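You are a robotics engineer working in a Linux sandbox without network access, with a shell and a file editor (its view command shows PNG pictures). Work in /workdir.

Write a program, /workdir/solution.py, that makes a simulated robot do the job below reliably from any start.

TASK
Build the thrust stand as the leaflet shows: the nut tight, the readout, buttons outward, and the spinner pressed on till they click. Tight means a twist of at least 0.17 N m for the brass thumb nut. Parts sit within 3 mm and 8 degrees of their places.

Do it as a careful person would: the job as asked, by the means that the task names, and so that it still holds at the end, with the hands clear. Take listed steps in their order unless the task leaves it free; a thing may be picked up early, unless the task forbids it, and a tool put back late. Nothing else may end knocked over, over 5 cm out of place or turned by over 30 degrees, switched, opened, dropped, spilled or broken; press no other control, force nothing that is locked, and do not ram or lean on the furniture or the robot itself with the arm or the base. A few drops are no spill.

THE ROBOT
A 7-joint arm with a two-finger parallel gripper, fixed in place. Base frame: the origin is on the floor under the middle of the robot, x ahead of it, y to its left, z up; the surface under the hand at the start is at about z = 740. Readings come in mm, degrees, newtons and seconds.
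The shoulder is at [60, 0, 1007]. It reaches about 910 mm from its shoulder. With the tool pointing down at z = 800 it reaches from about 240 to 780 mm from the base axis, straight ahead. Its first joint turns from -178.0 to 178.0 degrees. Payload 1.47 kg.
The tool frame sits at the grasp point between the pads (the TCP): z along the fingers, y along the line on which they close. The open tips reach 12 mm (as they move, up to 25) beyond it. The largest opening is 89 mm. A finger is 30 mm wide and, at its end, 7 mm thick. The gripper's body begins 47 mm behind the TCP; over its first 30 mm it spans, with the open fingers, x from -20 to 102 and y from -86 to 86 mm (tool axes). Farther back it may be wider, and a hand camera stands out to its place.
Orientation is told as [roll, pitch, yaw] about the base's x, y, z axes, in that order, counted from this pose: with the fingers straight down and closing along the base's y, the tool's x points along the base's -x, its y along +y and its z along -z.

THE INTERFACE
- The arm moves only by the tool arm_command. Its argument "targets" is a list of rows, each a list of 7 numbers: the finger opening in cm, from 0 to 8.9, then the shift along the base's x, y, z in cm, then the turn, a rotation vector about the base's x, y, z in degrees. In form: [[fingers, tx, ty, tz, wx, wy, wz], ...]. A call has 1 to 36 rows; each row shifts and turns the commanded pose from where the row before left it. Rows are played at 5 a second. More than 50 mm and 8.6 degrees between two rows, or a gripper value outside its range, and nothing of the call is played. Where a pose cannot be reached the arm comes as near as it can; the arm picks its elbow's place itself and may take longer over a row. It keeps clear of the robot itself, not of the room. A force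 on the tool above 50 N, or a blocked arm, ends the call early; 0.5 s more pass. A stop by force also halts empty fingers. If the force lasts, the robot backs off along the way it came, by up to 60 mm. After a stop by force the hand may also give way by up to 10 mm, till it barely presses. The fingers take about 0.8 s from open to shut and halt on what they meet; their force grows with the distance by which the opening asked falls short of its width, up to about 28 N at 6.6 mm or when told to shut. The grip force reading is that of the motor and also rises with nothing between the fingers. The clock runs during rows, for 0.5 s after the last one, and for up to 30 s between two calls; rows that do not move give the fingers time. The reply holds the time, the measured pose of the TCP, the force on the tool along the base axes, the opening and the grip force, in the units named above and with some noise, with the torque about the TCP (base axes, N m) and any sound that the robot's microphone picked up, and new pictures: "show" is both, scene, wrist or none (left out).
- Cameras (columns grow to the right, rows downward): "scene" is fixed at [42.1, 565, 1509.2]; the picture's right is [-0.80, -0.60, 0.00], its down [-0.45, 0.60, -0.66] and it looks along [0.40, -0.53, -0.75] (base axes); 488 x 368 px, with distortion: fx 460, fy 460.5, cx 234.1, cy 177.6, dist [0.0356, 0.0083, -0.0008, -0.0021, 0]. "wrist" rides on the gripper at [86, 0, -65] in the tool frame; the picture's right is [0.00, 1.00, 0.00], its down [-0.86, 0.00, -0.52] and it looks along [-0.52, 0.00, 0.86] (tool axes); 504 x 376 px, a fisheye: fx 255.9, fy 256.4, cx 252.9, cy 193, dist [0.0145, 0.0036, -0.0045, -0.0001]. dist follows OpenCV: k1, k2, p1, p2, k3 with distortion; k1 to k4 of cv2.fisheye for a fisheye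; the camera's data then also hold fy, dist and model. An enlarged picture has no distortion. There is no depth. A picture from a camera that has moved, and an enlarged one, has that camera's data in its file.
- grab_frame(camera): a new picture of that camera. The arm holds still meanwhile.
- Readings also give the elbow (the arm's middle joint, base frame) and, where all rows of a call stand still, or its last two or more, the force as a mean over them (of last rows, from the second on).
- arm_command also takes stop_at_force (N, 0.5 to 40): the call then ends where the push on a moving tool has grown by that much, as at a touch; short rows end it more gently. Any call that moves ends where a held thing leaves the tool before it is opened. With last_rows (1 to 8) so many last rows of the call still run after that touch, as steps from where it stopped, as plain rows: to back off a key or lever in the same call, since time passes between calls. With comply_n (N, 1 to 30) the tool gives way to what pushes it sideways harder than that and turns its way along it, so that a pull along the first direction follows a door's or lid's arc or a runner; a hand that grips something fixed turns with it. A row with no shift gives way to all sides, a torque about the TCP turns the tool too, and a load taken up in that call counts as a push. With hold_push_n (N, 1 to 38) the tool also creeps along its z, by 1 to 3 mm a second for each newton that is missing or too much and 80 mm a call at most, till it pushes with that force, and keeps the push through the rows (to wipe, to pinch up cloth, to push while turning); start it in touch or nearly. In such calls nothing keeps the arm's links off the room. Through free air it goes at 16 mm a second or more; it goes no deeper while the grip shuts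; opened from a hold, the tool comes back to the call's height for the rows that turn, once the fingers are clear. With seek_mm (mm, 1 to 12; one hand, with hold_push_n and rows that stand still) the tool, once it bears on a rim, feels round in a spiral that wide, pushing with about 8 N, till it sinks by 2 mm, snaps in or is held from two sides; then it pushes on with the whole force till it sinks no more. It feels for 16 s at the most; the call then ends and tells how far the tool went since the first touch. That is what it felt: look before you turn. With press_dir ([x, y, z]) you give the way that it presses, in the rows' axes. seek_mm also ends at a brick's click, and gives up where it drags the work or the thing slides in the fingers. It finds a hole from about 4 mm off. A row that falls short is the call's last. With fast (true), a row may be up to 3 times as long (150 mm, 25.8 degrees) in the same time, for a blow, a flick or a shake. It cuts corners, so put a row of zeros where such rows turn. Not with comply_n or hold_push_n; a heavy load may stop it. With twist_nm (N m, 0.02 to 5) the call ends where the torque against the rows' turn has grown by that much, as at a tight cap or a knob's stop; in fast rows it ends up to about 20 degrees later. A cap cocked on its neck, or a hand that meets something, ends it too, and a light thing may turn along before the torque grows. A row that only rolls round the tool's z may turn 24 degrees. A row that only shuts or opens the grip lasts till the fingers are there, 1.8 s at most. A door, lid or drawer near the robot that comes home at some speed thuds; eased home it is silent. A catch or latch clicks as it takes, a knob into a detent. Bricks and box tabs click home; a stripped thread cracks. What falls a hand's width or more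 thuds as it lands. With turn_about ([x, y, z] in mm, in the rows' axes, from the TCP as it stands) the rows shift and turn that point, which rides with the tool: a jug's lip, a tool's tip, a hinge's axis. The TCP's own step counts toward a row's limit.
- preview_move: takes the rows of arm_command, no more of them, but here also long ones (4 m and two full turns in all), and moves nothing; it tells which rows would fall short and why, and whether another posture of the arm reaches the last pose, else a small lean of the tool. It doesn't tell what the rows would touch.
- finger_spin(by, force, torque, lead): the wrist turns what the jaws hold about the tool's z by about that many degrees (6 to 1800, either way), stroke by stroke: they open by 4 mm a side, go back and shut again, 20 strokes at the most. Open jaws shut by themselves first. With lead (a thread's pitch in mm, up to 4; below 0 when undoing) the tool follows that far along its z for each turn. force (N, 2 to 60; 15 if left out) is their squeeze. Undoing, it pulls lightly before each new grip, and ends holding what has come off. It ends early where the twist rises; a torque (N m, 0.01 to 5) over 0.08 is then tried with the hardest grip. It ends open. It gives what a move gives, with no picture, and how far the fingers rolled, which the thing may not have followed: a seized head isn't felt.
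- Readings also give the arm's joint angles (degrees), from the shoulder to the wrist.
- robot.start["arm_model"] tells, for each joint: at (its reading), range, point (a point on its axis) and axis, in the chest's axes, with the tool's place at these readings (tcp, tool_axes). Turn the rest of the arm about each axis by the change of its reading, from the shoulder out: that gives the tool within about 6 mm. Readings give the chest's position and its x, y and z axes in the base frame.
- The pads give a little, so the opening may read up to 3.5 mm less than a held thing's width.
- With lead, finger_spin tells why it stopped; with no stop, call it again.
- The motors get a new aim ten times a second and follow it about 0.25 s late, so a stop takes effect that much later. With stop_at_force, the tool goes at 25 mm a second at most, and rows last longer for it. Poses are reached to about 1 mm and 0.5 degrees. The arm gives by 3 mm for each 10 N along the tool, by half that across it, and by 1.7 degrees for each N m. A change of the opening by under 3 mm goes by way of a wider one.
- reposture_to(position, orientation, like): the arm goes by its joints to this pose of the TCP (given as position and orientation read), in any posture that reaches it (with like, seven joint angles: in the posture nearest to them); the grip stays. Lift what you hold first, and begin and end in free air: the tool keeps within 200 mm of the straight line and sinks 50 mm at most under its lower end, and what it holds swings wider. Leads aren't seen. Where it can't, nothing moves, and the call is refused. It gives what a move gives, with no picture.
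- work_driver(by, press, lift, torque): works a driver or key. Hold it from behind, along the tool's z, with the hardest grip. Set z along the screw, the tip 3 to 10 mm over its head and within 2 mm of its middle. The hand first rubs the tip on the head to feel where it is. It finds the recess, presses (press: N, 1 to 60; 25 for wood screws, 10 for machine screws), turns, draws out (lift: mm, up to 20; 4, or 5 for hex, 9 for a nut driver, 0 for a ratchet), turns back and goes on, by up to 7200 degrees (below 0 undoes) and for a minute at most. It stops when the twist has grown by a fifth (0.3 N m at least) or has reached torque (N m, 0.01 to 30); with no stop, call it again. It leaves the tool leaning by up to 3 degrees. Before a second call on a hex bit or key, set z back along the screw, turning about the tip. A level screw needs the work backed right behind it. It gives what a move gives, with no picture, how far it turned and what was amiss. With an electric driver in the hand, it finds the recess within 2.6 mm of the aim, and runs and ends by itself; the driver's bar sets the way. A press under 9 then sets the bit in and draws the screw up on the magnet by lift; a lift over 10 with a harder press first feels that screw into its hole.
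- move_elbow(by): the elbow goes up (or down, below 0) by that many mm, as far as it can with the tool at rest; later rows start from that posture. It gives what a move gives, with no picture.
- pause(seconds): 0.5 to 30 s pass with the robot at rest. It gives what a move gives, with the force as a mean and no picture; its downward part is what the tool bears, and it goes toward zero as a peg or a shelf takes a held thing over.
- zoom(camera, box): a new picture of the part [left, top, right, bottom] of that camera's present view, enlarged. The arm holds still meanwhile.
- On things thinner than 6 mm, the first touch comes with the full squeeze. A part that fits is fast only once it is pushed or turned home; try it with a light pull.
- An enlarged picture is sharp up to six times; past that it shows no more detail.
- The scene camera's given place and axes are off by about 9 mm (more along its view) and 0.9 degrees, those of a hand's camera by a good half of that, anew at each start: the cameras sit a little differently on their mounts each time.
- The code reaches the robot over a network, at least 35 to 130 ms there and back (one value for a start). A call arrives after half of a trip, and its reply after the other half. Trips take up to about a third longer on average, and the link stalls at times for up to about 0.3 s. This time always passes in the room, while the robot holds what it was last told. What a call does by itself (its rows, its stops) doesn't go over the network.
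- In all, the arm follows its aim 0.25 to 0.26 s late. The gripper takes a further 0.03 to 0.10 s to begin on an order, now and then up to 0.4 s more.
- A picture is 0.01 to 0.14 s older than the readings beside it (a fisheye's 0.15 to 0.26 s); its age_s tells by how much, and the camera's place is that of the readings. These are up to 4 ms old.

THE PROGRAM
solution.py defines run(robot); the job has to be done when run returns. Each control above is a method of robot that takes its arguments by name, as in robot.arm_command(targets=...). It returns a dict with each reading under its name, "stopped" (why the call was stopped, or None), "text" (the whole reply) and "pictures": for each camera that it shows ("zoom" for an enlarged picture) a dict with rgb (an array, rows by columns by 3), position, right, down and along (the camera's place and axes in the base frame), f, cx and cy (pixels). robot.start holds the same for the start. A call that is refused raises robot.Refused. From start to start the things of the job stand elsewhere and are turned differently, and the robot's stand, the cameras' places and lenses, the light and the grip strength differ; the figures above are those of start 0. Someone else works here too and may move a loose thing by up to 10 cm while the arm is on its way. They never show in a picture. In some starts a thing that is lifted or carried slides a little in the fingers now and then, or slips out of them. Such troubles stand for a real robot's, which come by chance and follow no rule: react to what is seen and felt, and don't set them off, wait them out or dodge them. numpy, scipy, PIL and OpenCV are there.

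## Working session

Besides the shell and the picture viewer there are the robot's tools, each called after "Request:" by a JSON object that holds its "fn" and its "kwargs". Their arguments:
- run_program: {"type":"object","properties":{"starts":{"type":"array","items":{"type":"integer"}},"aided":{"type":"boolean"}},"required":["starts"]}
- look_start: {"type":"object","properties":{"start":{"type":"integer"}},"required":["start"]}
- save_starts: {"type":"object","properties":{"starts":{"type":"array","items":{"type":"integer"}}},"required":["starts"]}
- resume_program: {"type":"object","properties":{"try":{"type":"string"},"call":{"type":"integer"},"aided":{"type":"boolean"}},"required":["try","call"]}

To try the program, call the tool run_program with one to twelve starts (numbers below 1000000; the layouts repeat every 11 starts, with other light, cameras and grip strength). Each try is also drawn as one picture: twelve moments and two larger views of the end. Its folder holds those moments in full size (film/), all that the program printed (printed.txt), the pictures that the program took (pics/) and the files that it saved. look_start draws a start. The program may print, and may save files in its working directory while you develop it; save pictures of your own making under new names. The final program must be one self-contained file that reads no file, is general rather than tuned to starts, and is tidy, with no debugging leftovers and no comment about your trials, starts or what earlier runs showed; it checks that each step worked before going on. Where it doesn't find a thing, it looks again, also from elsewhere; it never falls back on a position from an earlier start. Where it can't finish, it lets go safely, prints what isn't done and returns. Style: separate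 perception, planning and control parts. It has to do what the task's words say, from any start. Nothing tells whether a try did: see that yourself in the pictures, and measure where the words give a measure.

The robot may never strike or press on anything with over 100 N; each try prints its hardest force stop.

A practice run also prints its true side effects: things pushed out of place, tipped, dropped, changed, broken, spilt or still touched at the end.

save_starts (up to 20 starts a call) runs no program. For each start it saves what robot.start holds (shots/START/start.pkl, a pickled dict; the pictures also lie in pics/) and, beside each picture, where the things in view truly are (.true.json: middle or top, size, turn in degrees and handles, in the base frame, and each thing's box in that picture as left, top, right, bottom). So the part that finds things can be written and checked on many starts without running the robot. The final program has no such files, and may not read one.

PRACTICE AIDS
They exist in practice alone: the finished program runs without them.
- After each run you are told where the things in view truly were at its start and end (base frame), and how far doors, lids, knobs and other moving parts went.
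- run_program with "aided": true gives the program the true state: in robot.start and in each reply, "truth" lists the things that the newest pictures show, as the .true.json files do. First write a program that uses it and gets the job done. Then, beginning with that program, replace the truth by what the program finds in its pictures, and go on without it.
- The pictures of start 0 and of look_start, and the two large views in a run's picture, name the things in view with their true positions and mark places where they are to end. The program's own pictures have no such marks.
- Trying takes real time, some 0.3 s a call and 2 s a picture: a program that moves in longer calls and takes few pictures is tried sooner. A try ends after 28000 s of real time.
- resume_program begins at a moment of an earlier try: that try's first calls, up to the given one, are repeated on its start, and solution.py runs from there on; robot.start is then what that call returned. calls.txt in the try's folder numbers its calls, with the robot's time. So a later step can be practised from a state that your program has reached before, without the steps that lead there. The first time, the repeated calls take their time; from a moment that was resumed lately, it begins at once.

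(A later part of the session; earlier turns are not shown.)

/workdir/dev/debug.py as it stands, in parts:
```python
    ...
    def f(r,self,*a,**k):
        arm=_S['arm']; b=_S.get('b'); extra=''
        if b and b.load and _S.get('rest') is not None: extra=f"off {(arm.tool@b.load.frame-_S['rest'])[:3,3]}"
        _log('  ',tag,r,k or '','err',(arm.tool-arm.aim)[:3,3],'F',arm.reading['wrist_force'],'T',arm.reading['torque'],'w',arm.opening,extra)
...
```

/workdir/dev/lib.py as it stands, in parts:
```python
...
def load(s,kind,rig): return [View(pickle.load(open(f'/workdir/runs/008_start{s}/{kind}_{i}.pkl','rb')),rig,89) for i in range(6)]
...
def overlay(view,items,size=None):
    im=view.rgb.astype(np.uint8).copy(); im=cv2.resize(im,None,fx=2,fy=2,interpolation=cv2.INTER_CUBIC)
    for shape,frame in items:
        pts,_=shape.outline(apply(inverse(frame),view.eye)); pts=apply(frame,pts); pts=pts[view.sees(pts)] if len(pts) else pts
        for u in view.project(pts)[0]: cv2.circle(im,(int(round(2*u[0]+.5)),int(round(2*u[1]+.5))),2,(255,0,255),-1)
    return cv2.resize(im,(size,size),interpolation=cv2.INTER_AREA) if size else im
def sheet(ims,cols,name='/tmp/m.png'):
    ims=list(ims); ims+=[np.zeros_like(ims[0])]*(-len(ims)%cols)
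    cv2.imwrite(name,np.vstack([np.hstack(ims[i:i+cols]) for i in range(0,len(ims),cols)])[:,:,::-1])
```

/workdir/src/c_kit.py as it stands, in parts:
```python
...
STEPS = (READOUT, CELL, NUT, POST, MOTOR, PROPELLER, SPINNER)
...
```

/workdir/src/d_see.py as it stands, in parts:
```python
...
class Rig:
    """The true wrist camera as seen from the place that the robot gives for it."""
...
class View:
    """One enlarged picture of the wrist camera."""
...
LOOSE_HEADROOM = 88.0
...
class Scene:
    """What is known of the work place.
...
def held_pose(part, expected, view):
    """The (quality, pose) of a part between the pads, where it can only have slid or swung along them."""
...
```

```bash
cd /workdir && sed -n 301,560p src/f_act.py; cat dev/debug.py dev/lib.py dev/build.sh
```

```text
    def confirm(self, part):
        """Checks from where the hand is that a part has not been moved, and sharpens its pose."""
        scene = self.scene
        view = self.arm.picture(scene.middle(part), part.shape.radius + 24)
        blockers, views = scene.things(part), self.close_views[part][-2:] + [view]
        if quality(part.shape, scene.places[part], [view], blockers, 1.0) < 0.8 * self.CREDIBLE:
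            return False
        self.place(part, polish(part, scene.places[part], views, blockers, (1.5, 1, 0.8))[1], views)
        return True

    def check_load(self, load):
        """Brings the pose of a held part up to date where it has slid in the fingers."""
        if not self.arm.is_holding:
            raise Trouble(f"the {load.part.name} has left the fingers")
        shape = load.part.shape
        view = self.arm.picture(apply(self.arm.tool @ load.frame, shape.middle), shape.radius + 14)
        expected = view.tool @ load.frame
        score, found = held_pose(load.part, expected, view)
        if score > 0.7 * self.CREDIBLE and np.abs(apply(found, shape.points) - apply(expected, shape.points)).max() > 1:
            load.frame = inverse(view.tool) @ found


class Builder:
    """Carries out the steps of the leaflet and checks each."""
    ATTEMPTS = 9

    def __init__(self, robot):
        self.arm, self.scene = Arm(robot), Scene()
        self.planner = Planner(self.arm.chain, self.scene)
        self.eyes = Eyes(self.arm, self.scene, self.planner)
        self.load, self.fast = None, set()

    def mount(self, part):
        """Brings a part to its seat and makes it fast, starting over from a new look after any trouble."""
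        failed = []
        for _ in range(self.ATTEMPTS):
            try:
                self.eyes.locate(part)
                aside, above, angle = self.scene.misfit(part) if self.is_near_seat(part) else (np.inf, 0, 0)
                if aside < 2.5 and angle < 6 and above < 1.3 and (part in self.fast or not needs_force(part)):
                    self.scene.fitted.append(part)
                    return
                self.fast.discard(part)
                if aside < 2.5 and angle < 6 and part.thread and above < part.thread + 2.5:
                    self.tighten(part)
                elif aside < 2.5 and angle < 6 and part.clicks and above < part.entry - 3:
                    self.press_home(part)
                else:
                    self.bring(part, failed)
            except Trouble as trouble:
                print(f"{part.name}: {trouble}")
                self.recover()
        raise Trouble(f"the {part.name} would not go on")

    def is_near_seat(self, part):
        return self.scene.is_over_seat(part, self.scene.middle(part), 15)

    def bring(self, part, failed):
        """Takes a part and fits it, or puts it down where it can be taken better."""
        scene = self.scene
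        for other in STEPS:
            if (other is not part and other in scene.places and not self.eyes.close_views[other]
                    and np.linalg.norm(scene.middle(other) - scene.middle(part)) < 75 + other.shape.radius):
                self.eyes.inspect(other)
        move = self.planner.next_move(part, failed)
        if move is None:
            raise Trouble("there is no way to take it")
        failed.append(scene.places[part] @ move.grip)
        self.pick(part, move)
        failed.pop()
        if move.fits:
            self.fit(move.goal)
        else:
            self.set_down(move.goal)

    def pick(self, part, move):
        arm, scene = self.arm, self.scene
        self.eyes.go(scene.places[part] @ move.grip @ pose(origin=-Z * STANDOFF), move.opening)
        if not self.eyes.confirm(part):
            raise Trouble("it is no longer where it was")
        target = scene.places[part] @ move.grip
        if not arm.feel(target @ pose(origin=-Z * 19), 4, step=4.5):
            arm.settle(0.6 if move.opening - move.width < 10 else 1.5)
            arm.feel(target, 4, step=3)
        if np.linalg.norm((arm.tool - target)[:3, 3]) > 3:
            arm.travel([target @ pose(origin=-Z * STANDOFF)], 10)
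            raise Trouble("the fingers met something on the way to it")
        arm.set_grip(0)
        if abs(arm.opening - move.width + 1) > 2.7:
            arm.set_grip(move.opening)
            arm.travel([target @ pose(origin=-Z * STANDOFF)], 10)
            raise Trouble("the fingers did not close on it")
        slack = inverse(arm.tool) @ target
        slack = pose(turn(turn_of(slack[:3, :3]) * Y), slack[:3, 3] * (1, 0, 1))
        self.load = Load(part, slack @ inverse(move.grip), move.width)
        arm.travel([shifted(arm.aim, Z * LIFT)], 9)

    def holding(self, frame):
        """The tool's pose that gives the held part a pose."""
        return frame @ inverse(self.load.frame)

    def let_go(self, frame):
        """Opens the fingers, draws them back, and notes where the part has been left."""
        arm, load = self.arm, self.load
        arm.set_grip(min(load.width + 10, MAX_OPENING))
        self.load = None
        self.eyes.place(load.part, frame, self.eyes.close_views[load.part])
        arm.travel([arm.aim @ pose(origin=-Z * STANDOFF)], 10)

    def set_down(self, goal):
        arm, load = self.arm, self.load
        self.eyes.go(self.holding(shifted(goal, Z * 25)), load=load)
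        self.eyes.check_load(load)
        arm.travel([self.holding(shifted(goal, Z * 12))], 10)
        arm.feel(self.holding(shifted(goal, -Z * 12)), 2.5)
        self.let_go(goal)

    def fit(self, seat):
        """Puts the held part onto its pins, peg or stud, and presses it home."""
        arm, load, part = self.arm, self.load, self.load.part
        rest, way = shifted(seat, Z * part.thread), part.entry - part.thread
        self.eyes.go(self.holding(shifted(rest, Z * (way + 22))), load=load)
        for attempt in range(3):
            self.eyes.check_load(load)
            if not self.planner.can_leave(part, rest, inverse(load.frame), load.width, 1.0):
                raise Trouble("it has slid too far in the fingers")
            arm.travel([self.holding(shifted(rest, Z * (way + 4)))], 8)
            arm.settle(0.7)
            heard = len(arm.sounds)
            if self.slide_on(rest, way, 3 + attempt):
                arm.push(part.push)
                if part.clicks and any("snap" in sound or "click" in sound for sound in arm.sounds[heard:]):
                    self.fast.add(part)
                self.let_go(seat)
                return
            arm.travel([shifted(arm.aim, Z * (way + 22 - self.gap(rest)))], 5)
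        raise Trouble("it does not slide on")

    def gap(self, rest):
        """How far the held part is over a pose."""
        return (self.arm.tool @ self.load.frame - rest)[2, 3]

    def slide_on(self, rest, way, seek):
        """Lowers the held part over its pin; feels around if it lands on the rim, and gives way if it binds."""
        arm, part = self.arm, self.load.part
        for stage in range(4):
            arm.feel(shifted(arm.aim, -Z * (self.gap(rest) + 3)), 3)
            gap = self.gap(rest)
            if gap < 1.5:
                return True
            if gap > way - 3 and stage == 0:
                arm.push(max(part.push, 8), seek_mm=seek)
            elif gap < way - 1.5:
                arm.push(max(part.push, 8), rows=10, comply_n=1.5)
            else:
                return False
            if not arm.is_holding:
                raise Trouble("it has left the fingers")
            if self.gap(rest) < 1.5:
                return True
        return False

    def tighten(self, part):
        """Screws the nut down from where it sits on the stud till the twist is reached."""
        arm, hold = self.arm, part.holds[0]
        seat, above = self.scene.seats(part)[0], self.scene.misfit(part)[1]
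        start = pose(turn(Z * (arm.chain.azimuth(seat[:3, 3]) - 100)) @ TOOL_DOWN,
                     seat[:3, 3] + Z * (above + hold.spot[2] - hold.depth + tip_reach(hold.width)))
        self.eyes.go(shifted(start, Z * 30), hold.width + 12)
        if arm.feel(start, 4, step=3):
            raise Trouble("the fingers met something on the way to it")
        arm.settle(0.7)
        for _ in range(3):
            if arm.spin(1440, NUT_PITCH, NUT_TORQUE):
                self.fast.add(part)
                break
        arm.set_grip(hold.width + 14)
        arm.travel([shifted(arm.aim, Z * STANDOFF)], 10)

    def press_home(self, part):
        """Presses on the middle of a part with the shut fingertips, clear of its buttons."""
        arm, frame = self.arm, self.scene.places[part]
        top = apply(frame, (0, 4 * (part is READOUT), part.shape.high[2]))
        yaw = heading(self.scene.base[:3, 0])
        tool = pose(turn(Z * yaw) @ TOOL_DOWN, top + Z * tip_reach(0))
        self.eyes.go(shifted(tool, Z * 20), 0.0)
        arm.feel(shifted(tool, -Z * part.entry), 4)
        arm.push(part.push + 8, rows=10)
        self.fast.add(part)
        arm.travel([shifted(arm.aim, Z * STANDOFF)], 10)

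    def recover(self):
        """Frees the hand after trouble: puts down what it holds, or notes where that must have fallen."""
        arm, scene, load = self.arm, self.scene, self.load
        if load and arm.is_holding:
            with suppress(Trouble):
                self.put_aside()
        if self.load:
            part, frame = load.part, arm.tool @ load.frame
            if scene.is_over_seat(part, apply(frame, part.shape.middle), 12):
                self.eyes.place(part, scene.seats(part)[0])
            else:
                self.eyes.place(part, resting(part.shape, Z, 0, (*frame[:2, 3], scene.table)))
            if arm.is_holding:
                arm.feel(shifted(arm.aim, -Z * 250), 2.5, step=4)
            arm.set_grip(min(load.width + 10, MAX_OPENING))
            self.load = None
        with suppress(Trouble):
            self.stand_clear()

    def put_aside(self):
        load = self.load
        self.eyes.check_load(load)
        spots = self.planner.free_spots(load.part, self.arm.tool[:3, 3])
        for up in load.part.stands:
            goal = self.planner.stand_for(load.part, up, inverse(load.frame), load.width, spots, 0.0)
            if goal is not None:
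                return self.set_down(goal)

    def stand_clear(self):
        """Lifts the empty hand well over everything, and sets the arm's posture right if it has drifted."""
        arm, chain = self.arm, self.arm.chain
        arm.travel([self.planner.raised(arm.tool, arm.opening, None, 30)], 20)
        planned = chain.solve(arm.tool)
        if planned is None or np.abs(planned - arm.angles).max() > 40:
            azimuth = chain.azimuth(arm.tool[:3, 3])
            spot = chain.shoulder * (1, 1, 0) + 400 * facing(azimuth) + Z * (self.scene.table + 360)
            with suppress(Trouble):
                arm.travel([pose(arm.tool[:3, :3], spot)], 30)
            arm.reposture(pose(turn(Z * (azimuth - 180)) @ TOOL_DOWN, spot))

    def build(self):
        self.eyes.survey()
        for part in STEPS:
            self.mount(part)


def needs_force(part):
    return part.clicks or part.thread > 0


def run(robot):
    builder = Builder(robot)
    try:
        builder.build()
    except (Trouble, LookupError, robot.Refused) as trouble:
        print(f"Stopped: {trouble}.")
    with suppress(Trouble, robot.Refused):
        builder.recover()
    missing = [part.name for part in STEPS if part not in builder.scene.fitted]
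    print("Not done: " + ", ".join(missing) if missing else "The thrust stand is built.")


# ---- dev only ----
import time as _time, pickle as _pickle
np.set_printoptions(precision=2,suppress=True,linewidth=200)
_T0=_time.time(); _S={'arm':None,'n':0,'depth':0}
def _show(T): return np.round(np.r_[T[:3,3],Rotation.from_matrix(T[:3,:3]).as_euler('xyz',degrees=True)],1)
def _log(*a):
    arm=_S['arm']; print(f"[{_time.time()-_T0:4.0f} {arm.reading['t'] if arm else 0:5.0f} #{_S['n']}]",*a,flush=True)
def _wrap(owner,name,after=None,before=None):
    f=getattr(owner,name) if not isinstance(owner,dict) else owner[name]
    def g(*a,**k):
        if before: before(*a,**k)
        r=f(*a,**k)
        if after: after(r,*a,**k)
        return r
    if isinstance(owner,dict): owner[name]=g
    else: setattr(owner,name,g)
_G=globals()
def _init(r,self,robot): _S['arm']=self
_wrap(Arm,'__init__',_init)
def _note(r,self,reply):
    _S['n']+=1
    if reply.get('heard') or (r and 'changed by as much' not in r): _log('   note',(r or '')[:90],reply.get('heard'),reply['joint angles'],reply['gripper_width'])
_wrap(Arm,'_note',_note)
_S['views']=[]
def _vinit(r,self,picture,rig,opening):
    _S['n']+=1; self.id=_S['n']; _S['views'].append((self.id,{k:picture[k] for k in ('position','right','down','along','f','cx','cy')},opening))
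    cv2.imwrite(f'v{self.id:03d}.png',picture['rgb'][:,:,::-1]); _pickle.dump(_S['views'],open('views.pkl','wb'))
_wrap(View,'__init__',_vinit)
def _ids(vs): return [v.id for v in vs]
def _dump(sc,rig):
    _pickle.dump(dict(corr=rig.correction,table=sc.table,base=sc.base,board=sc.board,leaflet=sc.leaflet,places={p.name:T for p,T in sc.places.items()},fitted=[p.name for p in sc.fitted],clutter=None if sc.clutter is None else sc.clutter.data),open(f"scene{_S['n']:03d}.pkl",'wb'))
_wrap(_G,'calibrate',lambda r,rig,base,views:_log('calib',_show(r),_show(rig.correction),np.array([quality(BASE,r,[v]) for v in views]),_ids(views)))
_wrap(_G,'sight_part',lambda r,part,floor,*a:_log(' sight',part.name,round(r[0],2),None if r[1] is None else _show(r[1]),_ids(floor.views)[0]))
_wrap(_G,'find_flat',lambda r,*a:_log(' flat',round(r[0],2),_show(r[1])))
def _insp(r,self,part,*a):
    sc=self.scene; T=sc.places[part]; vs=self.close_views[part]
    _log('inspect',part.name,r,_show(T),r and np.array([quality(part.shape,T,[v],sc.things(part)) for v in vs]),r and _ids(vs),np.array(sc.misfit(part)) if sc.is_over_seat(part,sc.middle(part),15) else ''); _dump(sc,self.arm.rig)
_wrap(Eyes,'inspect',_insp)
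def _conf(r,self,part):
    sc=self.scene; T=sc.places[part]; _log(' confirm',r,_show(T),r and np.array([quality(part.shape,T,[v],sc.things(part)) for v in self.close_views[part]]))
_wrap(Eyes,'confirm',_conf)
def _held(r,part,expected,view):
    d=inverse(view.tool); a=apply(d@r[1],part.shape.middle)-apply(d@expected,part.shape.middle)
    _log(' held',view.id,round(r[0],2),round(quality(part.shape,expected,[view],blur=0.4),2),'shift',a,'turn',turn_of((d@r[1]@inverse(d@expected))[:3,:3]))
    _pickle.dump((part.name,expected),open(f'held{view.id:03d}.pkl','wb'))
_wrap(_G,'held_pose',_held)
def _move(m,self,part,failed):
    if m is None: return _log('move NONE')
    a,b=self.scene.places[part]@m.grip,m.goal@m.grip
    _log('move',part.name,'FIT' if m.fits else f'DOWN {_show(m.goal)}',m.width,m.opening,'tilt',round(angle_between(a[:3,2],-Z)),round(angle_between(b[:3,2],-Z)),'at',np.round(m.grip[:3,3]))
_wrap(Planner,'next_move',_move)
def _state(tag):
    def f(r,self,*a,**k):
        arm=_S['arm']; b=_S.get('b'); extra=''
        if b and b.load and _S.get('rest') is not None: extra=f"off {(arm.tool@b.load.frame-_S['rest'])[:3,3]}"
        _log('  ',tag,r,k or '','err',(arm.tool-arm.aim)[:3,3],'F',arm.reading['wrist_force'],'T',arm.reading['torque'],'w',arm.opening,extra)
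    return f
for _n in ('feel','push','spin'): _wrap(Arm,_n,_state(_n))
_wrap(Arm,'set_grip',lambda r,self,o:o==0 and _log('   shut',self.opening,self.reading['grasp_force'],self.reading['wrist_force']))
def _binit(r,self,robot): _S['b']=self
_wrap(Builder,'__init__',_binit)
def _slide(self,rest,*a): _S['rest']=rest; _log('   start off',(self.arm.tool@self.load.frame-rest)[:3,3],self.arm.angles.round())
_wrap(Builder,'slide_on',None,_slide)
_wrap(Builder,'let_go',None,lambda *a:_S.update(rest=None))
_wrap(Builder,'press_home',None,lambda *a:_log('PRESS HOME'))
_wrap(Arm,'reposture',lambda r,self,g:_log('REPOSTURE',self.angles))
def _trouble(self,*a): Exception.__init__(self,*a); _log('TROUBLE',*a)
Trouble.__init__=_trouble
import sys,pickle,glob,json,time
for f in sorted(glob.glob('/workdir/src/[a-d]*.py')): exec(open(f).read())
np.set_printoptions(precision=2,suppress=True,linewidth=150)
def show(T): return np.r_[T[:3,3],Rotation.from_matrix(T[:3,:3]).as_euler('xyz',degrees=True)]
def truth(s):
    th={}
    for c in ['scene','wrist']:
        for t in json.load(open(f'/workdir/shots/{s}/pics/000_{c}.true.json'))['things']: th[t['name'].split()[-1]]=t
    return th
def load(s,kind,rig): return [View(pickle.load(open(f'/workdir/runs/008_start{s}/{kind}_{i}.pkl','rb')),rig,89) for i in range(6)]
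KEY={'readout':'module','load cell':'cell','thumb nut':'nut','motor post':'post','motor':'motor','propeller':'propeller','spinner':'cap'}
def overlay(view,items,size=None):
    im=view.rgb.astype(np.uint8).copy(); im=cv2.resize(im,None,fx=2,fy=2,interpolation=cv2.INTER_CUBIC)
    for shape,frame in items:
        pts,_=shape.outline(apply(inverse(frame),view.eye)); pts=apply(frame,pts); pts=pts[view.sees(pts)] if len(pts) else pts
        for u in view.project(pts)[0]: cv2.circle(im,(int(round(2*u[0]+.5)),int(round(2*u[1]+.5))),2,(255,0,255),-1)
    return cv2.resize(im,(size,size),interpolation=cv2.INTER_AREA) if size else im
def sheet(ims,cols,name='/tmp/m.png'):
    ims=list(ims); ims+=[np.zeros_like(ims[0])]*(-len(ims)%cols)
    cv2.imwrite(name,np.vstack([np.hstack(ims[i:i+cols]) for i in range(0,len(ims),cols)])[:,:,::-1])
#!/bin/sh
# build.sh [dev]
cd /workdir; cat src/[a-f]_*.py > solution.py
if [ "$1" = dev ]; then cat dev/debug.py >> solution.py; fi
python3 -m pyflakes solution.py 2>/dev/null; python3 -c "import ast;ast.parse(open('solution.py').read())"
```

```bash
cd /workdir && cut -c1-260 runs/013_start0/printed.txt; ls runs/013_start0 | head -30
```

```text
[  75    56 #35]  flat 0.69 [664.  108.  747.5  -0.   -0.  -92.6]
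[ 118    87 #49] calib [451.2 138.9 747.8   0.    0.  -89.7] [3.1 1.7 8.  0.1 0.1 0.3] [0.72 0.69 0.72 0.66 0.75 0.67] [37, 40, 42, 44, 47, 49]
[ 120    87 #49]  flat 0.8 [480.9 138.4 747.8  -0.    0.  -89.5]
[ 123    87 #49]  sight propeller 0.65 [542.7 -39.6 756.6  -0.   -0.  105.7] 3
[ 124    87 #49]  sight motor post 0.66 [349.6  49.7 749.5  -0.   -0.   37.1] 3
[ 126    87 #49]  sight readout 0.65 [568.8 170.  747.8   0.    0.  -97.5] 3
[ 129    87 #49]  sight motor 0.52 [357.5 126.7 747.9  -0.   -0.   91.1] 3
[ 129    87 #49]  sight thumb nut 0.6 [347.2 376.1 747.4   0.    0.   -0.3] 3
[ 162    87 #49]  sight load cell 0.53 [ 334.3  238.   746.7   13.7    4.5 -110.4] 3
[ 172    87 #49]  sight spinner 0.44 [480.9 -98.5 748.4  -0.   -0.   -0.9] 3
[ 208   126 #54] inspect readout True [568.7 170.2 747.8   0.   -0.  -97.7] [0.84 0.84] [51, 54] 
[ 208   126 #54] move readout FIT 38 56.0 tilt 0 0 at [ 0.  0. 29.]
[ 219   134 #57]  confirm True [568.7 170.3 747.9   0.   -0.  -97.6] [0.84 0.83 0.77]
[ 222   137 #58]    feel False {'step': 4.5} err [-0.69 -0.22  0.04] F [-0.1, -0.4, -0.6] T [-0.02, 0.0, 0.01] w 56.1 
[ 224   139 #59]    feel False {'step': 3} err [-0.89 -0.32 -0.36] F [-0.8, 1.0, -0.7] T [-0.01, -0.01, 0.0] w 56.1 
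[ 227   140 #60]    shut 38.0 27.7 [0.0, 0.2, -0.4]
[ 232   143 #61]    note stopped in row 9: the held thing left the tool; the commanded pose is now the measured one None [8.7, 23.1, 10.9, 112.3, -6.2, 45.0, 120.6] 0.0
[ 232   143 #61] TROUBLE stopped in row 9: the held thing left the tool; the commanded pose is now the measured one
readout: stopped in row 9: the held thing left the tool; the commanded pose is now the measured one
[ 251   154 #68] inspect readout True [566.3 170.4 747.9   0.   -0.  -97.2] [0.78 0.83] [66, 68] 
[ 252   154 #68] move readout FIT 38 56.0 tilt 0 0 at [ 0.  0. 29.]
[ 262   162 #71]  confirm True [566.5 170.4 748.1   0.    0.  -97.5] [0.75 0.83 0.8 ]
[ 265   165 #72]    feel False {'step': 4.5} err [ 0.26 -1.01 -0.34] F [0.0, -0.1, 0.1] T [0.0, 0.0, -0.02] w 56.2 
[ 267   167 #73]    feel False {'step': 3} err [ 0.56 -0.51 -0.54] F [0.4, -0.9, -0.9] T [0.01, 0.01, 0.0] w 56.2 
[ 270   169 #74]    shut 38.1 28.2 [-0.3, -0.4, -0.2]
[ 288   175 #77]  held 77 0.69 0.61 shift [0.04 0.02 0.19] turn [-0.   -0.15  0.13]
[ 297   179 #79]    start off [ 0.02 -0.24 13.73] [-26.   3.  50. 145.  -5.  34. -63.]
[ 302   181 #80]    feel True  err [0. 0. 0.] F [0.1, -0.1, -0.5] T [0.02, -0.01, 0.04] w 38.1 off [-0.08 -0.34  8.73]
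[ 322   187 #81]    note stopped in row 6: it sank and bears again, or is held from two sides; the commanded pose i snap [-24.9, 6.3, 48.2, 144.8, -10.5, 31.9, -58.0] 38.1
[ 325   188 #82]    push None {'seek_mm': 3} err [0. 0. 0.] F [0.0, -1.0, -0.3] T [-0.14, -0.01, -0.13] w 38.1 off [ 0.08 -0.34  0.53]
[ 334   190 #84]    push None  err [ 0.  -0.2  0.2] F [-1.1, -0.3, 2.8] T [-0.31, 0.01, 0.02] w 38.1 off [ 0.28 -0.14 -0.18]
[ 353   202 #91] inspect readout True [417.5 159.1 765.6  -0.    0.  -90.3] [0.65 0.83] [89, 91] [0.51 0.89 0.63]
[ 368   212 #96] inspect load cell True [ 334.1  239.2  745.9   13.1    5.3 -110.6] [0.78 0.66] [93, 96] 
[ 370   212 #96] move load cell FIT 22 40.0 tilt 14 0 at [-24.   0.  30.]
[ 383   222 #101]  confirm True [ 333.8  239.1  746.3   13.3    5.3 -110.5] [0.77 0.7  0.72]
[ 385   225 #102]    feel False {'step': 4.5} err [0.71 0.09 1.55] F [-0.3, 0.3, 0.5] T [-0.02, 0.0, 0.01] w 39.1 
[ 389   228 #104]    feel False {'step': 3} err [ 0.23 -0.28  0.56] F [-0.1, 0.1, 0.0] T [0.02, -0.05, 0.0] w 39.1 
[ 393   230 #105]    shut 22.2 27.9 [-0.3, 0.1, -0.3]
[ 410   236 #108]  held 108 0.59 0.49 shift [-0.42  0.    0.92] turn [0.   1.45 0.17]
[ 426   244 #113]    start off [ 0.48 -0.54 37.59] [ -4.   7.  28. 131.  -7.  43. -62.]
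[ 437   248 #114]    feel True  err [0. 0. 0.] F [2.1, 0.0, -0.7] T [0.01, 0.0, 0.03] w 22.2 off [-0.36 -0.04 11.19]
[ 450   252 #116]    push None {'rows': 10, 'comply_n': 1.5} err [-0.5 -0.1  0. ] F [0.7, 0.8, 4.0] T [0.03, 0.03, 0.0] w 22.2 off [-0.27  0.06 -0.01]
[ 459   254 #118]    push None  err [-0.1  0.   0. ] F [1.9, -1.6, 3.9] T [0.01, 0.04, 0.02] w 22.2 off [-0.21  0.06 -0.01]
[ 480   267 #125] inspect load cell True [473.  147.2 776.1  -0.   -0.  -89.8] [0.75 0.69] [123, 125] [0.23 0.33 0.06]
[ 495   277 #129] inspect thumb nut True [347.5 375.9 747.6   0.   -0.   -0.2] [0.67 0.63] [127, 129] 
[ 497   277 #129] move thumb nut FIT 24 42.0 tilt 0 0 at [ 0.  0. 29.]
[ 507   285 #133]  confirm True [347.5 375.9 747.6   0.   -0.   -0.1] [0.67 0.63 0.49]
[ 509   287 #134]    feel False {'step': 4.5} err [1.15 1.06 0.47] F [0.7, 0.5, -0.2] T [-0.01, 0.03, -0.03] w 42.0 
[ 515   292 #137]    feel False {'step': 3} err [ 0.65  0.66 -0.03] F [0.1, -0.4, -0.3] T [0.02, 0.01, 0.01] w 42.0 
[ 517   294 #138]    shut 23.5 27.5 [0.0, -0.1, 0.9]
[ 532   300 #141]  held 141 0.57 0.27 shift [-3.6   0.    2.33] turn [-0.   -0.44  0.  ]
[ 539   304 #143]    start off [-0.11  0.43 10.65] [  4.   7.  20. 131.  -4.  42.  26.]
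[ 542   306 #144]    feel True  err [0. 0. 0.] F [-0.2, 0.1, 0.0] T [0.02, -0.01, -0.01] w 23.5 off [-0.81  0.33  4.35]
[ 561   312 #145]    note stopped in row 6: it sank and bears again, or is held from two sides; the commanded pose i None [4.4, 7.6, 19.5, 133.6, -5.9, 37.5, 28.2] 21.8
[ 561   312 #145]    push None {'seek_mm': 3} err [0.   0.   0.21] F [0.9, -0.3, 0.7] T [0.0, 0.03, -0.03] w 21.8 off [-2.78  0.48 -2.73]
[ 568   315 #147]    push None  err [0. 0. 0.] F [0.9, -0.3, 0.0] T [0.0, -0.02, 0.0] w 21.8 off [-2.83  0.58 -2.73]
[ 586   327 #154] inspect thumb nut True [472.8 179.4 801.5   0.    0.    0.3] [0.64 0.69] [152, 154] [0.42 5.69 0.  ]
[ 596   339 #157]    feel False {'step': 3} err [ 0.44 -1.53 -0.64] F [-0.4, 0.1, 0.1] T [0.04, -0.03, -0.01] w 36.3 
[ 730   406 #162]    spin False  err [0. 0. 0.] F [-0.7, -0.6, -0.3] T [0.02, 0.01, -0.02] w 36.3 
[ 869   482 #163]    note the twist at the wrist rose to the torque asked for None [21.1, 8.7, 2.9, 132.7, -2.0, 38.1, 100.4] 34.3
[ 869   482 #163]    spin True  err [0. 0. 0.] F [0.0, 0.9, -0.5] T [-0.02, 0.0, -0.05] w 34.3 
[ 887   494 #170] inspect thumb nut True [473.3 179.2 795.9  -0.   -0.    0.6] [0.68 0.67] [168, 170] [0.31 0.18 0.  ]
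[ 901   506 #176] inspect motor post True [349.5  49.1 748.   -0.    0.   36.2] [0.69 0.74] [173, 176] 
[ 916   514 #180] inspect motor True [357.8 125.9 748.   -0.    0.   91.7] [0.68 0.66] [178, 180] 
[ 917   514 #180] move motor post FIT 22 40.0 tilt 0 0 at [ 0.  0. 60.]
[ 929   524 #183]  confirm True [349.4  49.1 747.9  -0.    0.   35.8] [0.69 0.73 0.7 ]
[ 932   527 #184]    feel False {'step': 4.5} err [-1.24  0.37  1.47] F [-1.2, -0.2, -0.1] T [0.01, 0.03, -0.01] w 40.4 
[ 935   531 #186]    feel False {'step': 3} err [-1.14  0.17 -0.93] F [0.6, 0.3, -1.3] T [-0.01, 0.04, -0.01] w 40.4 
[ 938   532 #187]    shut 22.3 28.2 [-0.2, -0.1, 0.1]
[ 954   541 #190]  held 190 0.52 0.52 shift [-0.14  0.01  0.23] turn [0.   0.01 0.02]
[ 960   545 #192]    start off [ 0.49  0.23 15.22] [  9.   0.   6. 134.   0.  46.  15.]
[ 964   547 #193]    feel True  err [0. 0. 0.] F [0.0, -1.0, -0.8] T [0.0, -0.03, -0.01] w 22.3 off [0.09 0.43 9.12]
[ 989   555 #194]    note stopped in row 6: it sank and bears again, or is held from two sides; the commanded pose i None [8.8, 0.5, 6.2, 136.9, 1.7, 40.8, 13.2] 22.3
[ 989   555 #194]    push None {'seek_mm': 3} err [ 0.    0.   -0.06] F [0.7, 0.2, -0.2] T [0.0, 0.02, -0.01] w 22.3 off [0.53 0.38 0.04]
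[ 997   558 #196]    push None  err [-0.4  0.1  0.1] F [-0.7, -0.3, 5.3] T [-0.07, 0.09, 0.02] w 22.3 off [ 0.83  0.48 -0.26]
[1018   572 #204] inspect motor post True [ 473.6  115.3  795.8    0.     0.  -179.7] [0.7  0.72] [202, 204] [ 0.49 -0.32  0.1 ]
[1031   580 #208] inspect motor True [357.8 126.2 747.7  -0.    0.   91.4] [0.68 0.62] [206, 208] 
[1032   580 #208] move motor FIT 30 48.0 tilt 0 0 at [ 0.  0. 28.]
[1049   591 #212]  confirm True [357.8 126.3 747.7  -0.    0.   91.3] [0.68 0.61 0.68]
[1052   594 #213]    feel False {'step': 4.5} err [ 0.07  0.11 -0.22] F [-0.5, 0.4, 0.7] T [-0.02, 0.03, 0.0] w 48.0 
[1055   596 #214]    feel False {'step': 3} err [-0.43 -0.39  0.48] F [0.1, 0.1, -0.1] T [-0.01, 0.03, 0.0] w 48.0 
[1058   597 #215]    shut 30.2 27.8 [-0.1, -0.2, 0.7]
[1082   607 #219]  held 219 0.45 0.39 shift [0.11 0.01 0.27] turn [0.   1.55 0.01]
[1099   616 #225]    start off [ 0.26  0.18 14.12] [ 13.  -3.   2. 132.   1.  51. -75.]
[1105   619 #226]    feel True  err [0. 0. 0.] F [0.4, 0.1, 0.5] T [-0.05, 0.0, 0.0] w 30.2 off [-0.24 -0.62  2.02]
[1118   622 #228]    push None {'rows': 10, 'comply_n': 1.5} err [-0.3  0.1  0.1] F [1.4, -0.4, 6.0] T [-0.09, -0.08, 0.01] w 30.2 off [-0.08 -0.43  1.92]
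[1122   624 #229]    feel True  err [0. 0. 0.] F [1.4, -0.1, 0.4] T [-0.01, -0.06, 0.01] w 30.2 off [-1.23 -0.23  2.22]
[1134   627 #231]    push None {'rows': 10, 'comply_n': 1.5} err [-0.3  0.   0.1] F [0.4, -0.8, 4.9] T [-0.09, -0.06, 0.02] w 30.2 off [-0.69 -0.28  1.83]
[1137   628 #232]    feel True  err [0. 0. 0.] F [1.0, -0.7, 1.1] T [-0.04, -0.08, -0.01] w 30.2 off [-1.39 -0.18  2.03]
[1150   632 #234]    push None {'rows': 10, 'comply_n': 1.5} err [ 0.  -0.1  0. ] F [0.5, 0.7, 4.9] T [-0.05, -0.05, 0.03] w 30.2 off [-0.54 -0.33  1.74]
[1154   633 #235]    feel True  err [0. 0. 0.] F [1.4, -0.4, 1.2] T [-0.04, -0.07, 0.01] w 30.2 off [-1.64 -0.73  2.13]
[1165   637 #237]    push None {'rows': 10, 'comply_n': 1.5} err [-0.4 -0.4  0.2] F [2.9, 0.3, 5.0] T [-0.02, -0.1, 0.01] w 30.2 off [-0.94 -1.13  1.84]
[1178   641 #240]  held 240 0.49 0.43 shift [0.06 0.01 0.33] turn [0.   1.57 0.02]
[1191   649 #245]    start off [ 0.23  0.53 14.42] [ 13.  -3.   3. 132.  -0.  51. -74.]
[1194   650 #246]    feel True  err [0. 0. 0.] F [0.4, -0.1, -0.4] T [-0.01, 0.01, -0.03] w 30.2 off [ 1.23  1.13 11.72]
[1244   669 #248]    push None {'seek_mm': 4} err [ 0.  -0.3  0. ] F [-1.1, 0.3, 4.8] T [-0.08, 0.05, -0.01] w 30.2 off [ 1.47  0.88 11.62]
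[1247   670 #249]    feel True  err [0. 0. 0.] F [0.5, -0.5, -0.2] T [-0.01, 0.02, -0.04] w 30.2 off [ 1.02  0.58 11.02]
[1253   672 #251]  held 251 0.47 0.41 shift [0.08 0.01 0.31] turn [0.   1.55 0.02]
[1267   680 #256]    start off [ 0.38 -0.37 13.22] [ 13.  -3.   3. 132.   0.  51. -75.]
[1274   683 #257]    feel True  err [0. 0. 0.] F [-0.1, 1.0, 0.4] T [-0.02, 0.01, 0.0] w 30.2 off [ 0.48 -0.17  2.02]
[1286   687 #259]    push None {'rows': 10, 'comply_n': 1.5} err [-0.6  0.2  0.2] F [0.9, -0.4, 3.1] T [-0.03, -0.06, -0.03] w 30.2 off [-0.22 -0.02  2.03]
[1290   688 #260]    feel True  err [0. 0. 0.] F [0.8, -0.3, 1.3] T [-0.08, -0.02, 0.01] w 30.2 off [-1.32  0.08  2.23]
[1303   691 #262]    push None {'rows': 10, 'comply_n': 1.5} err [-0.3  0.   0.1] F [2.1, 0.1, 4.5] T [-0.07, -0.08, 0.02] w 30.2 off [-0.81  0.07  1.73]
[1306   692 #263]    feel True  err [0. 0. 0.] F [1.2, 0.1, 1.8] T [-0.01, -0.08, 0.03] w 30.2 off [-1.51  0.03  2.03]
[1319   696 #265]    push None {'rows': 10, 'comply_n': 1.5} err [-1.1  0.   0.4] F [2.1, 0.1, 5.3] T [-0.07, -0.1, 0.02] w 30.2 off [-1.56  0.02  1.93]
[1324   697 #266]    feel True  err [0. 0. 0.] F [1.5, 0.0, 1.5] T [-0.06, -0.08, 0.01] w 30.2 off [-1.81  0.18  2.03]
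[1337   701 #268]    push None {'rows': 10, 'comply_n': 1.5} err [ 0.  -0.1  0.1] F [1.0, 0.5, 5.2] T [-0.06, -0.09, -0.03] w 30.2 off [-0.71 -0.03  1.64]
[1348   705 #270] TROUBLE it does not slide on
motor: it does not slide on
[1350   705 #271]  held 271 0.48 0.42 shift [0.09 0.01 0.29] turn [0.   1.52 0.02]
[1364   710 #273]  held 273 0.47 0.39 shift [0.02 0.01 0.37] turn [0.   1.52 0.02]
[1373   715 #275]    feel True  err [0. 0. 0.] F [0.7, 0.4, 0.6] T [-0.04, 0.03, 0.02] w 30.2 off [   5.45  223.88 -105.68]
[1397   730 #284] inspect motor True [479.3 338.9 747.9  -0.   -0.  -52. ] [0.68 0.66] [282, 284] 
[1397   730 #284] move motor FIT 30 48.0 tilt 0 0 at [ 0.  0. 28.]
[1408   737 #287]  confirm True [479.1 339.1 747.8  -0.    0.  -51.7] [0.63 0.69 0.66]
[1411   740 #288]    feel False {'step': 4.5} err [ 0.95 -0.08 -0.41] F [0.1, 0.5, 0.9] T [0.06, -0.02, -0.02] w 48.1 
[1414   742 #289]    feel False {'step': 3} err [2.45 0.22 0.59] F [-0.6, -0.8, 0.2] T [0.02, 0.01, 0.0] w 48.1 
[1417   744 #290]    shut 29.8 27.8 [0.6, -0.1, 1.5]
[1428   749 #292]    note stopped in row 12: the held thing left the tool; the commanded pose is now the measured on thud [19.6, 1.7, 3.6, 126.5, -0.2, 51.5, 11.7] 0.1
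[1428   749 #292] TROUBLE stopped in row 12: the held thing left the tool; the commanded pose is now the measured one
motor: stopped in row 12: the held thing left the tool; the commanded pose is now the measured one
[1435   754 #295] inspect motor False [477.9 178.5 739.8   0.    0.    0. ] False False 
[1456   764 #302]  sight motor 0.44 [483.1 302.5 751.   -0.    0.   31.7] 298
[1477   779 #307] inspect motor True [483.3 303.3 747.7  -0.    0.   31.6] [0.68 0.7 ] [305, 307] 
[1477   779 #307] move motor FIT 30 48.0 tilt 0 0 at [ 0.  0. 28.]
[1487   786 #311]  confirm True [483.3 303.3 747.8   0.    0.   31.6] [0.69 0.69 0.69]
[1490   788 #312]    feel False {'step': 4.5} err [-0.76 -0.41 -0.87] F [0.3, -0.7, -0.2] T [0.0, 0.02, 0.02] w 48.4 
[1493   790 #313]    feel False {'step': 3} err [-1.25  1.19 -0.37] F [0.3, -0.1, -0.3] T [0.03, -0.03, 0.02] w 48.4 
[1496   792 #314]    shut 29.8 27.8 [-0.3, -0.1, 1.3]
[1514   799 #317]  held 317 0.49 0.47 shift [-0.12  0.01  0.4 ] turn [ 0.   -0.48  0.02]
[1518   801 #318]    start off [-0.5   0.16 13.58] [ 30.  -3. -14. 132.  -1.  51.  16.]
[1525   804 #319]    feel True  err [0. 0. 0.] F [0.0, -0.8, 0.7] T [0.0, 0.03, 0.02] w 29.8 off [-0.2  -0.34  0.28]
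[1534   807 #321]    push None  err [-0.1 -0.1  0.1] F [-1.6, 0.0, 5.1] T [-0.03, 0.1, -0.02] w 29.8 off [0.15 0.31 0.19]
[1555   821 #329] inspect motor True [473.8 115.2 856.1  -0.    0.   89.6] [0.67 0.68] [327, 329] [0.25 0.28 0.7 ]
[1569   830 #333] inspect propeller True [543.5 -40.  751.9  -0.    0.  105.2] [0.67 0.64] [331, 333] 
[1583   838 #337] inspect spinner True [481.2 -99.  748.3  -0.   -0.   -1.4] [0.53 0.73] [335, 337] 
[1584   838 #337] move propeller FIT 14.8 32.8 tilt 0 0 at [ 0.  0. 28.]
[1593   845 #341]  confirm True [543.5 -39.9 751.6  -0.    0.  105.2] [0.68 0.61 0.7 ]
[1597   848 #342]    feel False {'step': 4.5} err [ 0.27 -0.31 -1.79] F [0.4, 0.5, -0.2] T [-0.01, 0.03, 0.04] w 33.1 
[1601   851 #344]    feel False {'step': 3} err [-0.63  0.59  1.01] F [-0.4, -0.1, 0.4] T [0.01, 0.03, -0.01] w 33.1 
[1603   853 #345]    shut 14.8 28.0 [1.3, 1.0, -0.1]
[1617   859 #348]  held 348 0.48 0.4 shift [-0.29 -0.   -0.33] turn [-0.    0.16 -0.2 ]
[1630   867 #353]    start off [-0.5   0.81 23.31] [ 28.  -7. -12. 128.  -2.  59. -73.]
[1639   871 #354]    feel True  err [0. 0. 0.] F [-0.4, 0.0, 0.2] T [0.02, 0.0, 0.01] w 14.8 off [-0.6   0.71 -0.09]
[1647   874 #356]    push None  err [ 0.  -0.6  0. ] F [-0.2, 1.2, 3.8] T [0.01, 0.0, -0.03] w 14.8 off [-0.24  0.06 -0.09]
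[1667   886 #363] inspect propeller True [473.6 115.3 893.7   0.    0.   90.5] [0.67 0.59] [361, 363] [0.29 0.62 0.26]
[1681   895 #367] inspect spinner True [480.8 -98.5 747.9   0.    0.   -1.5] [0.62 0.68] [365, 367] 
[1682   895 #367] move spinner FIT 20 38.0 tilt 0 0 at [ 0.  0. 27.]
[1693   902 #370]  confirm True [480.8 -98.5 747.7   0.    0.   -1.5] [0.62 0.68 0.63]
[1697   905 #371]    feel False {'step': 4.5} err [-0.33  1.1   1.06] F [-0.6, -0.2, -0.3] T [-0.01, -0.05, -0.01] w 37.9 
[1701   909 #373]    feel False {'step': 3} err [-0.03 -2.2  -0.84] F [0.0, 0.4, 0.5] T [0.0, 0.01, -0.03] w 37.9 
[1703   910 #374]    shut 0.0 22.6 [0.2, -0.6, -1.0]
[1710   916 #377] TROUBLE the fingers did not close on it
spinner: the fingers did not close on it
[1729   928 #384] inspect spinner False [480.8 -98.5 747.7   0.    0.   -1.5] False False 
[1762   947 #396]  sight spinner 0.67 [499.5 -22.4 747.7  -0.   -0.    0.3] 387
[1783   961 #401] inspect spinner True [498.8 -21.9 747.6   0.    0.    0.1] [0.55 0.55] [398, 401] 
[1784   961 #401] move spinner FIT 20 38.0 tilt 0 0 at [ 0.  0. 27.]
[1793   967 #404]  confirm True [498.9 -21.9 747.8   0.    0.   -0.1] [0.51 0.56 0.52]
[1796   970 #405]    feel False {'step': 4.5} err [-2.3   0.93 -0.92] F [0.5, 0.1, 0.0] T [0.0, -0.03, 0.02] w 38.1 
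[1800   973 #407]    feel False {'step': 3} err [ 1.7  -0.77  1.18] F [0.8, -0.1, -0.6] T [0.01, -0.01, 0.02] w 38.1 
[1803   975 #408]    shut 19.7 28.1 [-0.6, -0.2, -0.7]
[1819   981 #411]  held 411 0.47 0.09 shift [-1.01 -0.   -1.08] turn [-0.    0.09  0.  ]
[1829   986 #414]    start off [-0.37  0.22 12.51] [ 32.  -6. -16. 128.  -2.  58.  46.]
[1835   989 #415]    feel True  err [0. 0. 0.] F [-0.7, -0.2, 1.9] T [-0.03, 0.0, 0.03] w 19.4 off [-0.37  0.62  1.81]
[1845   991 #416]    note  snap [31.7, -4.8, -16.2, 129.1, -1.2, 54.9, 46.0] 19.4
[1849   992 #417]    push None {'rows': 10, 'comply_n': 1.5} err [-1.9 -0.8 -0.1] F [0.9, -0.6, 10.4] T [0.07, -0.22, 0.01] w 19.4 off [ 1.03  0.37 -3.6 ]
[1860   995 #419]    push None  err [-0.9 -0.7 -0.1] F [0.0, 2.2, 13.7] T [0.16, -0.12, -0.01] w 19.4 off [ 1.55 -0.09 -3.8 ]
[1884  1009 #427] inspect spinner True [473.5 114.5 904.4  -0.    0.   30.2] [0.67 0.71] [425, 427] [0.74 1.37 0.  ]
[1884  1009 #427] PRESS HOME
[1893  1016 #430]    feel True  err [0. 0. 0.] F [-0.6, 0.0, 1.9] T [0.04, 0.02, 0.01] w 0.0 
[1903  1020 #432]    push None {'rows': 10} err [-3.9 -0.5 -0.1] F [-0.7, -0.4, 17.8] T [0.03, -0.01, -0.02] w 0.0 
[1927  1032 #439] inspect spinner True [473.6 115.1 904.4  -0.    0.   30.6] [0.71 0.65] [437, 439] [0.22 1.38 0.  ]
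[1927  1032 #439] PRESS HOME
[1941  1042 #442]    feel True  err [0. 0. 0.] F [-0.7, -0.5, 0.1] T [-0.01, -0.01, 0.01] w 0.0 
[1953  1045 #444]    push None {'rows': 10} err [-3.1 -0.2 -2.9] F [1.9, 0.6, 17.2] T [-0.03, 0.01, 0.03] w 0.0 
[1990  1058 #451] inspect spinner True [473.9 115.3 904.4  -0.    0.   31. ] [0.7  0.66] [449, 451] [0.22 1.36 0.  ]
[1990  1058 #451] PRESS HOME
[2012  1067 #454]    feel True  err [0. 0. 0.] F [-0.7, 0.2, -0.1] T [-0.01, 0.04, -0.01] w 0.1 
[2026  1071 #456]    push None {'rows': 10} err [-4.   0.1  0.1] F [-1.9, -1.0, 19.3] T [-0.07, 0.02, 0.0] w 0.1 
[2062  1083 #463] inspect spinner True [473.9 115.5 904.5   0.   -0.   30.7] [0.7  0.63] [461, 463] [0.4  1.46 0.  ]
[2062  1083 #463] PRESS HOME
[2084  1092 #466]    feel True  err [0. 0. 0.] F [-0.2, 0.9, 0.2] T [0.02, 0.03, 0.03] w 0.0 
[2100  1096 #468]    push None {'rows': 10} err [-3.1 -0.8  0. ] F [-1.3, -0.5, 18.2] T [0.0, 0.05, -0.02] w 0.0 
[2132  1108 #475] inspect spinner True [474.  115.6 904.1  -0.   -0.   30.8] [0.72 0.64] [473, 475] [0.5  1.03 0.  ]
The thrust stand is built.
calls.txt
film
film.png
held077.pkl
held108.pkl
held141.pkl
held190.pkl
held219.pkl
held240.pkl
held251.pkl
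held271.pkl
held273.pkl
held317.pkl
held348.pkl
held411.pkl
pics
printed.txt
scene054.pkl
scene068.pkl
scene091.pkl
scene096.pkl
scene125.pkl
scene129.pkl
scene154.pkl
scene170.pkl
scene176.pkl
scene180.pkl
scene204.pkl
scene208.pkl
scene284.pkl
```

```bash
cd /workdir && for d in runs/008_start*; do echo $d $(stat -c '%y' $d/wide_0.pkl $d/base_5.pkl $d/printed.txt | cut -c12-19); done; nproc; free -g; cat runs/013_start0/calls.txt | cut -c1-150 | sed -n 1,100p
```

```text
runs/008_start0 18:44:56 18:45:50 18:44:50
runs/008_start1 18:44:21 18:45:23 18:44:13
runs/008_start10 18:44:21 18:45:17 18:44:13
runs/008_start2 18:44:57 18:45:49 18:44:46
runs/008_start3 18:44:18 18:45:17 18:44:12
runs/008_start4 18:44:55 18:45:46 18:44:47
runs/008_start5 18:45:29 18:46:14 18:45:22
runs/008_start6 18:45:33 18:46:16 18:45:26
runs/008_start7 18:44:21 18:45:21 18:44:13
runs/008_start8 18:45:32 18:46:15 18:45:25
runs/008_start9 18:44:57 18:45:44 18:44:50
2
               total        used        free      shared  buff/cache   available
Mem:               3           0           3           0           0           3
Swap:              0           0           0
1 2.8 s arm_command
2 4.2 s arm_command
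3 4.3 s zoom
4 9.4 s arm_command
5 10.8 s arm_command
6 12.4 s arm_command
7 12.5 s zoom
8 15.7 s arm_command
9 17.1 s arm_command
10 17.3 s zoom
11 20.3 s arm_command
12 21.7 s arm_command
13 21.8 s zoom
14 25.0 s arm_command
15 26.4 s arm_command
16 26.6 s zoom
17 29.5 s arm_command
18 31.0 s arm_command
19 32.4 s arm_command
20 32.5 s zoom
21 35.7 s arm_command
22 37.1 s arm_command
23 38.5 s arm_command
24 38.6 s zoom
25 41.8 s arm_command
26 41.9 s zoom
27 44.9 s arm_command
28 46.3 s arm_command
29 46.4 s zoom
30 49.6 s arm_command
31 51.0 s arm_command
32 51.1 s zoom
33 54.1 s arm_command
34 55.5 s arm_command
35 55.6 s zoom
36 64.0 s arm_command
37 64.1 s zoom
38 67.3 s arm_command
39 68.7 s arm_command
40 68.8 s zoom
41 73.2 s arm_command
42 73.3 s zoom
43 77.7 s arm_command
44 77.9 s zoom
45 81.0 s arm_command
46 82.6 s arm_command
47 82.7 s zoom
48 86.7 s arm_command
49 86.8 s zoom
50 119.4 s arm_command
51 119.5 s zoom
52 124.6 s arm_command
53 125.7 s move_elbow
54 125.8 s zoom
55 129.6 s arm_command
56 133.8 s arm_command
57 133.9 s zoom
58 136.6 s arm_command
59 138.6 s arm_command
60 140.2 s arm_command
61 142.6 s arm_command
62 144.0 s arm_command
63 146.0 s arm_command
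64 147.3 s arm_command
65 149.1 s arm_command
66 149.2 s zoom
67 154.3 s arm_command
68 154.4 s zoom
69 157.9 s arm_command
70 162.4 s arm_command
71 162.5 s zoom
72 165.1 s arm_command
73 167.1 s arm_command
74 168.7 s arm_command
75 171.1 s arm_command
76 175.3 s arm_command
77 175.4 s zoom
78 177.9 s arm_command
79 179.3 s arm_command
80 180.8 s arm_command
81 186.7 s arm_command
82 187.7 s arm_command
83 189.5 s arm_command
84 190.5 s arm_command
85 191.7 s arm_command
86 194.3 s arm_command
87 195.6 s arm_command
88 197.4 s arm_command
89 197.5 s zoom
90 202.5 s arm_command
91 202.7 s zoom
92 205.9 s arm_command
93 206.1 s zoom
94 211.2 s arm_command
95 212.2 s move_elbow
96 212.3 s zoom
97 216.8 s arm_command
98 219.6 s arm_command
99 221.0 s arm_command
100 222.2 s move_elbow
```

View /workdir/runs/013_start0/film.png

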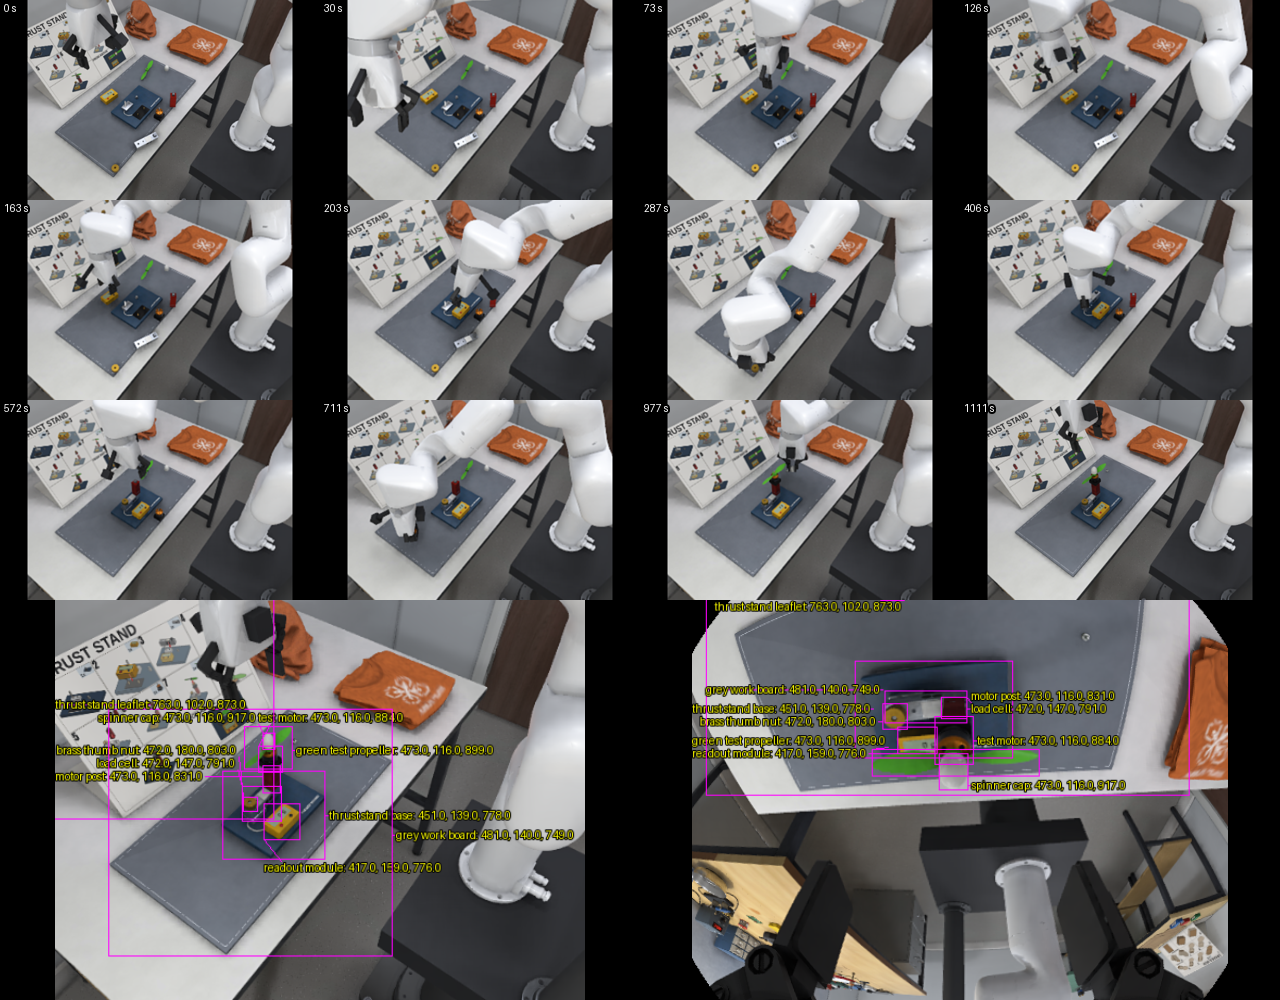

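```bash
cd /workdir && cat >> dev/lib.py <<'EOF'
PARTS={p.name:p for p in STEPS}
class Run:
    def __init__(s,name):
        s.dir=f'/workdir/runs/{name}'; s.meta={i:(m,o) for i,m,o in pickle.load(open(s.dir+'/views.pkl','rb'))}
        s.scenes=sorted(glob.glob(s.dir+'/scene*.pkl'),key=lambda f:int(f.split('scene')[-1][:-4])); s.rig=Rig()
        if s.scenes: s.rig.correction=pickle.load(open(s.scenes[0],'rb'))['corr']
    def view(s,i):
        m,o=s.meta[i]; v=View(dict(m,rgb=cv2.imread(f'{s.dir}/v{i:03d}.png')[:,:,::-1]),s.rig,o); v.id=i; v.opening=o; return v
    def scene(s,i):
        fs=[f for f in s.scenes if int(f.split('scene')[-1][:-4])<=i] or s.scenes[:1]
        d=pickle.load(open(fs[-1],'rb'))
        return Scene(table=d['table'],base=d['base'],board=d['board'],leaflet=d['leaflet'],clutter=None if d['clutter'] is None else cKDTree(d['clutter']),headroom=LOOSE_HEADROOM,places={PARTS[k]:T for k,T in d['places'].items()},fitted=[PARTS[k] for k in d['fitted']])
    def held(s,i):
        n,T=pickle.load(open(f'{s.dir}/held{i:03d}.pkl','rb')); return PARTS[n],T
EOF
cat > /tmp/a.py <<'EOF'
exec(open('/workdir/dev/lib.py').read())
r=Run('013_start0'); ims=[]
for i in (141,219,317,411):
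    v=r.view(i); p,T=r.held(i); q,F=held_pose(p,T,v)
    ims+=[overlay(v,[(p.shape,T)],600),overlay(v,[(p.shape,F)],600)]
sheet(ims[:4],2,'/tmp/m.png'); sheet(ims[4:],2,'/tmp/m2.png')
EOF
OMP_NUM_THREADS=1 python3 /tmp/a.py
```

```text
(no output)
```

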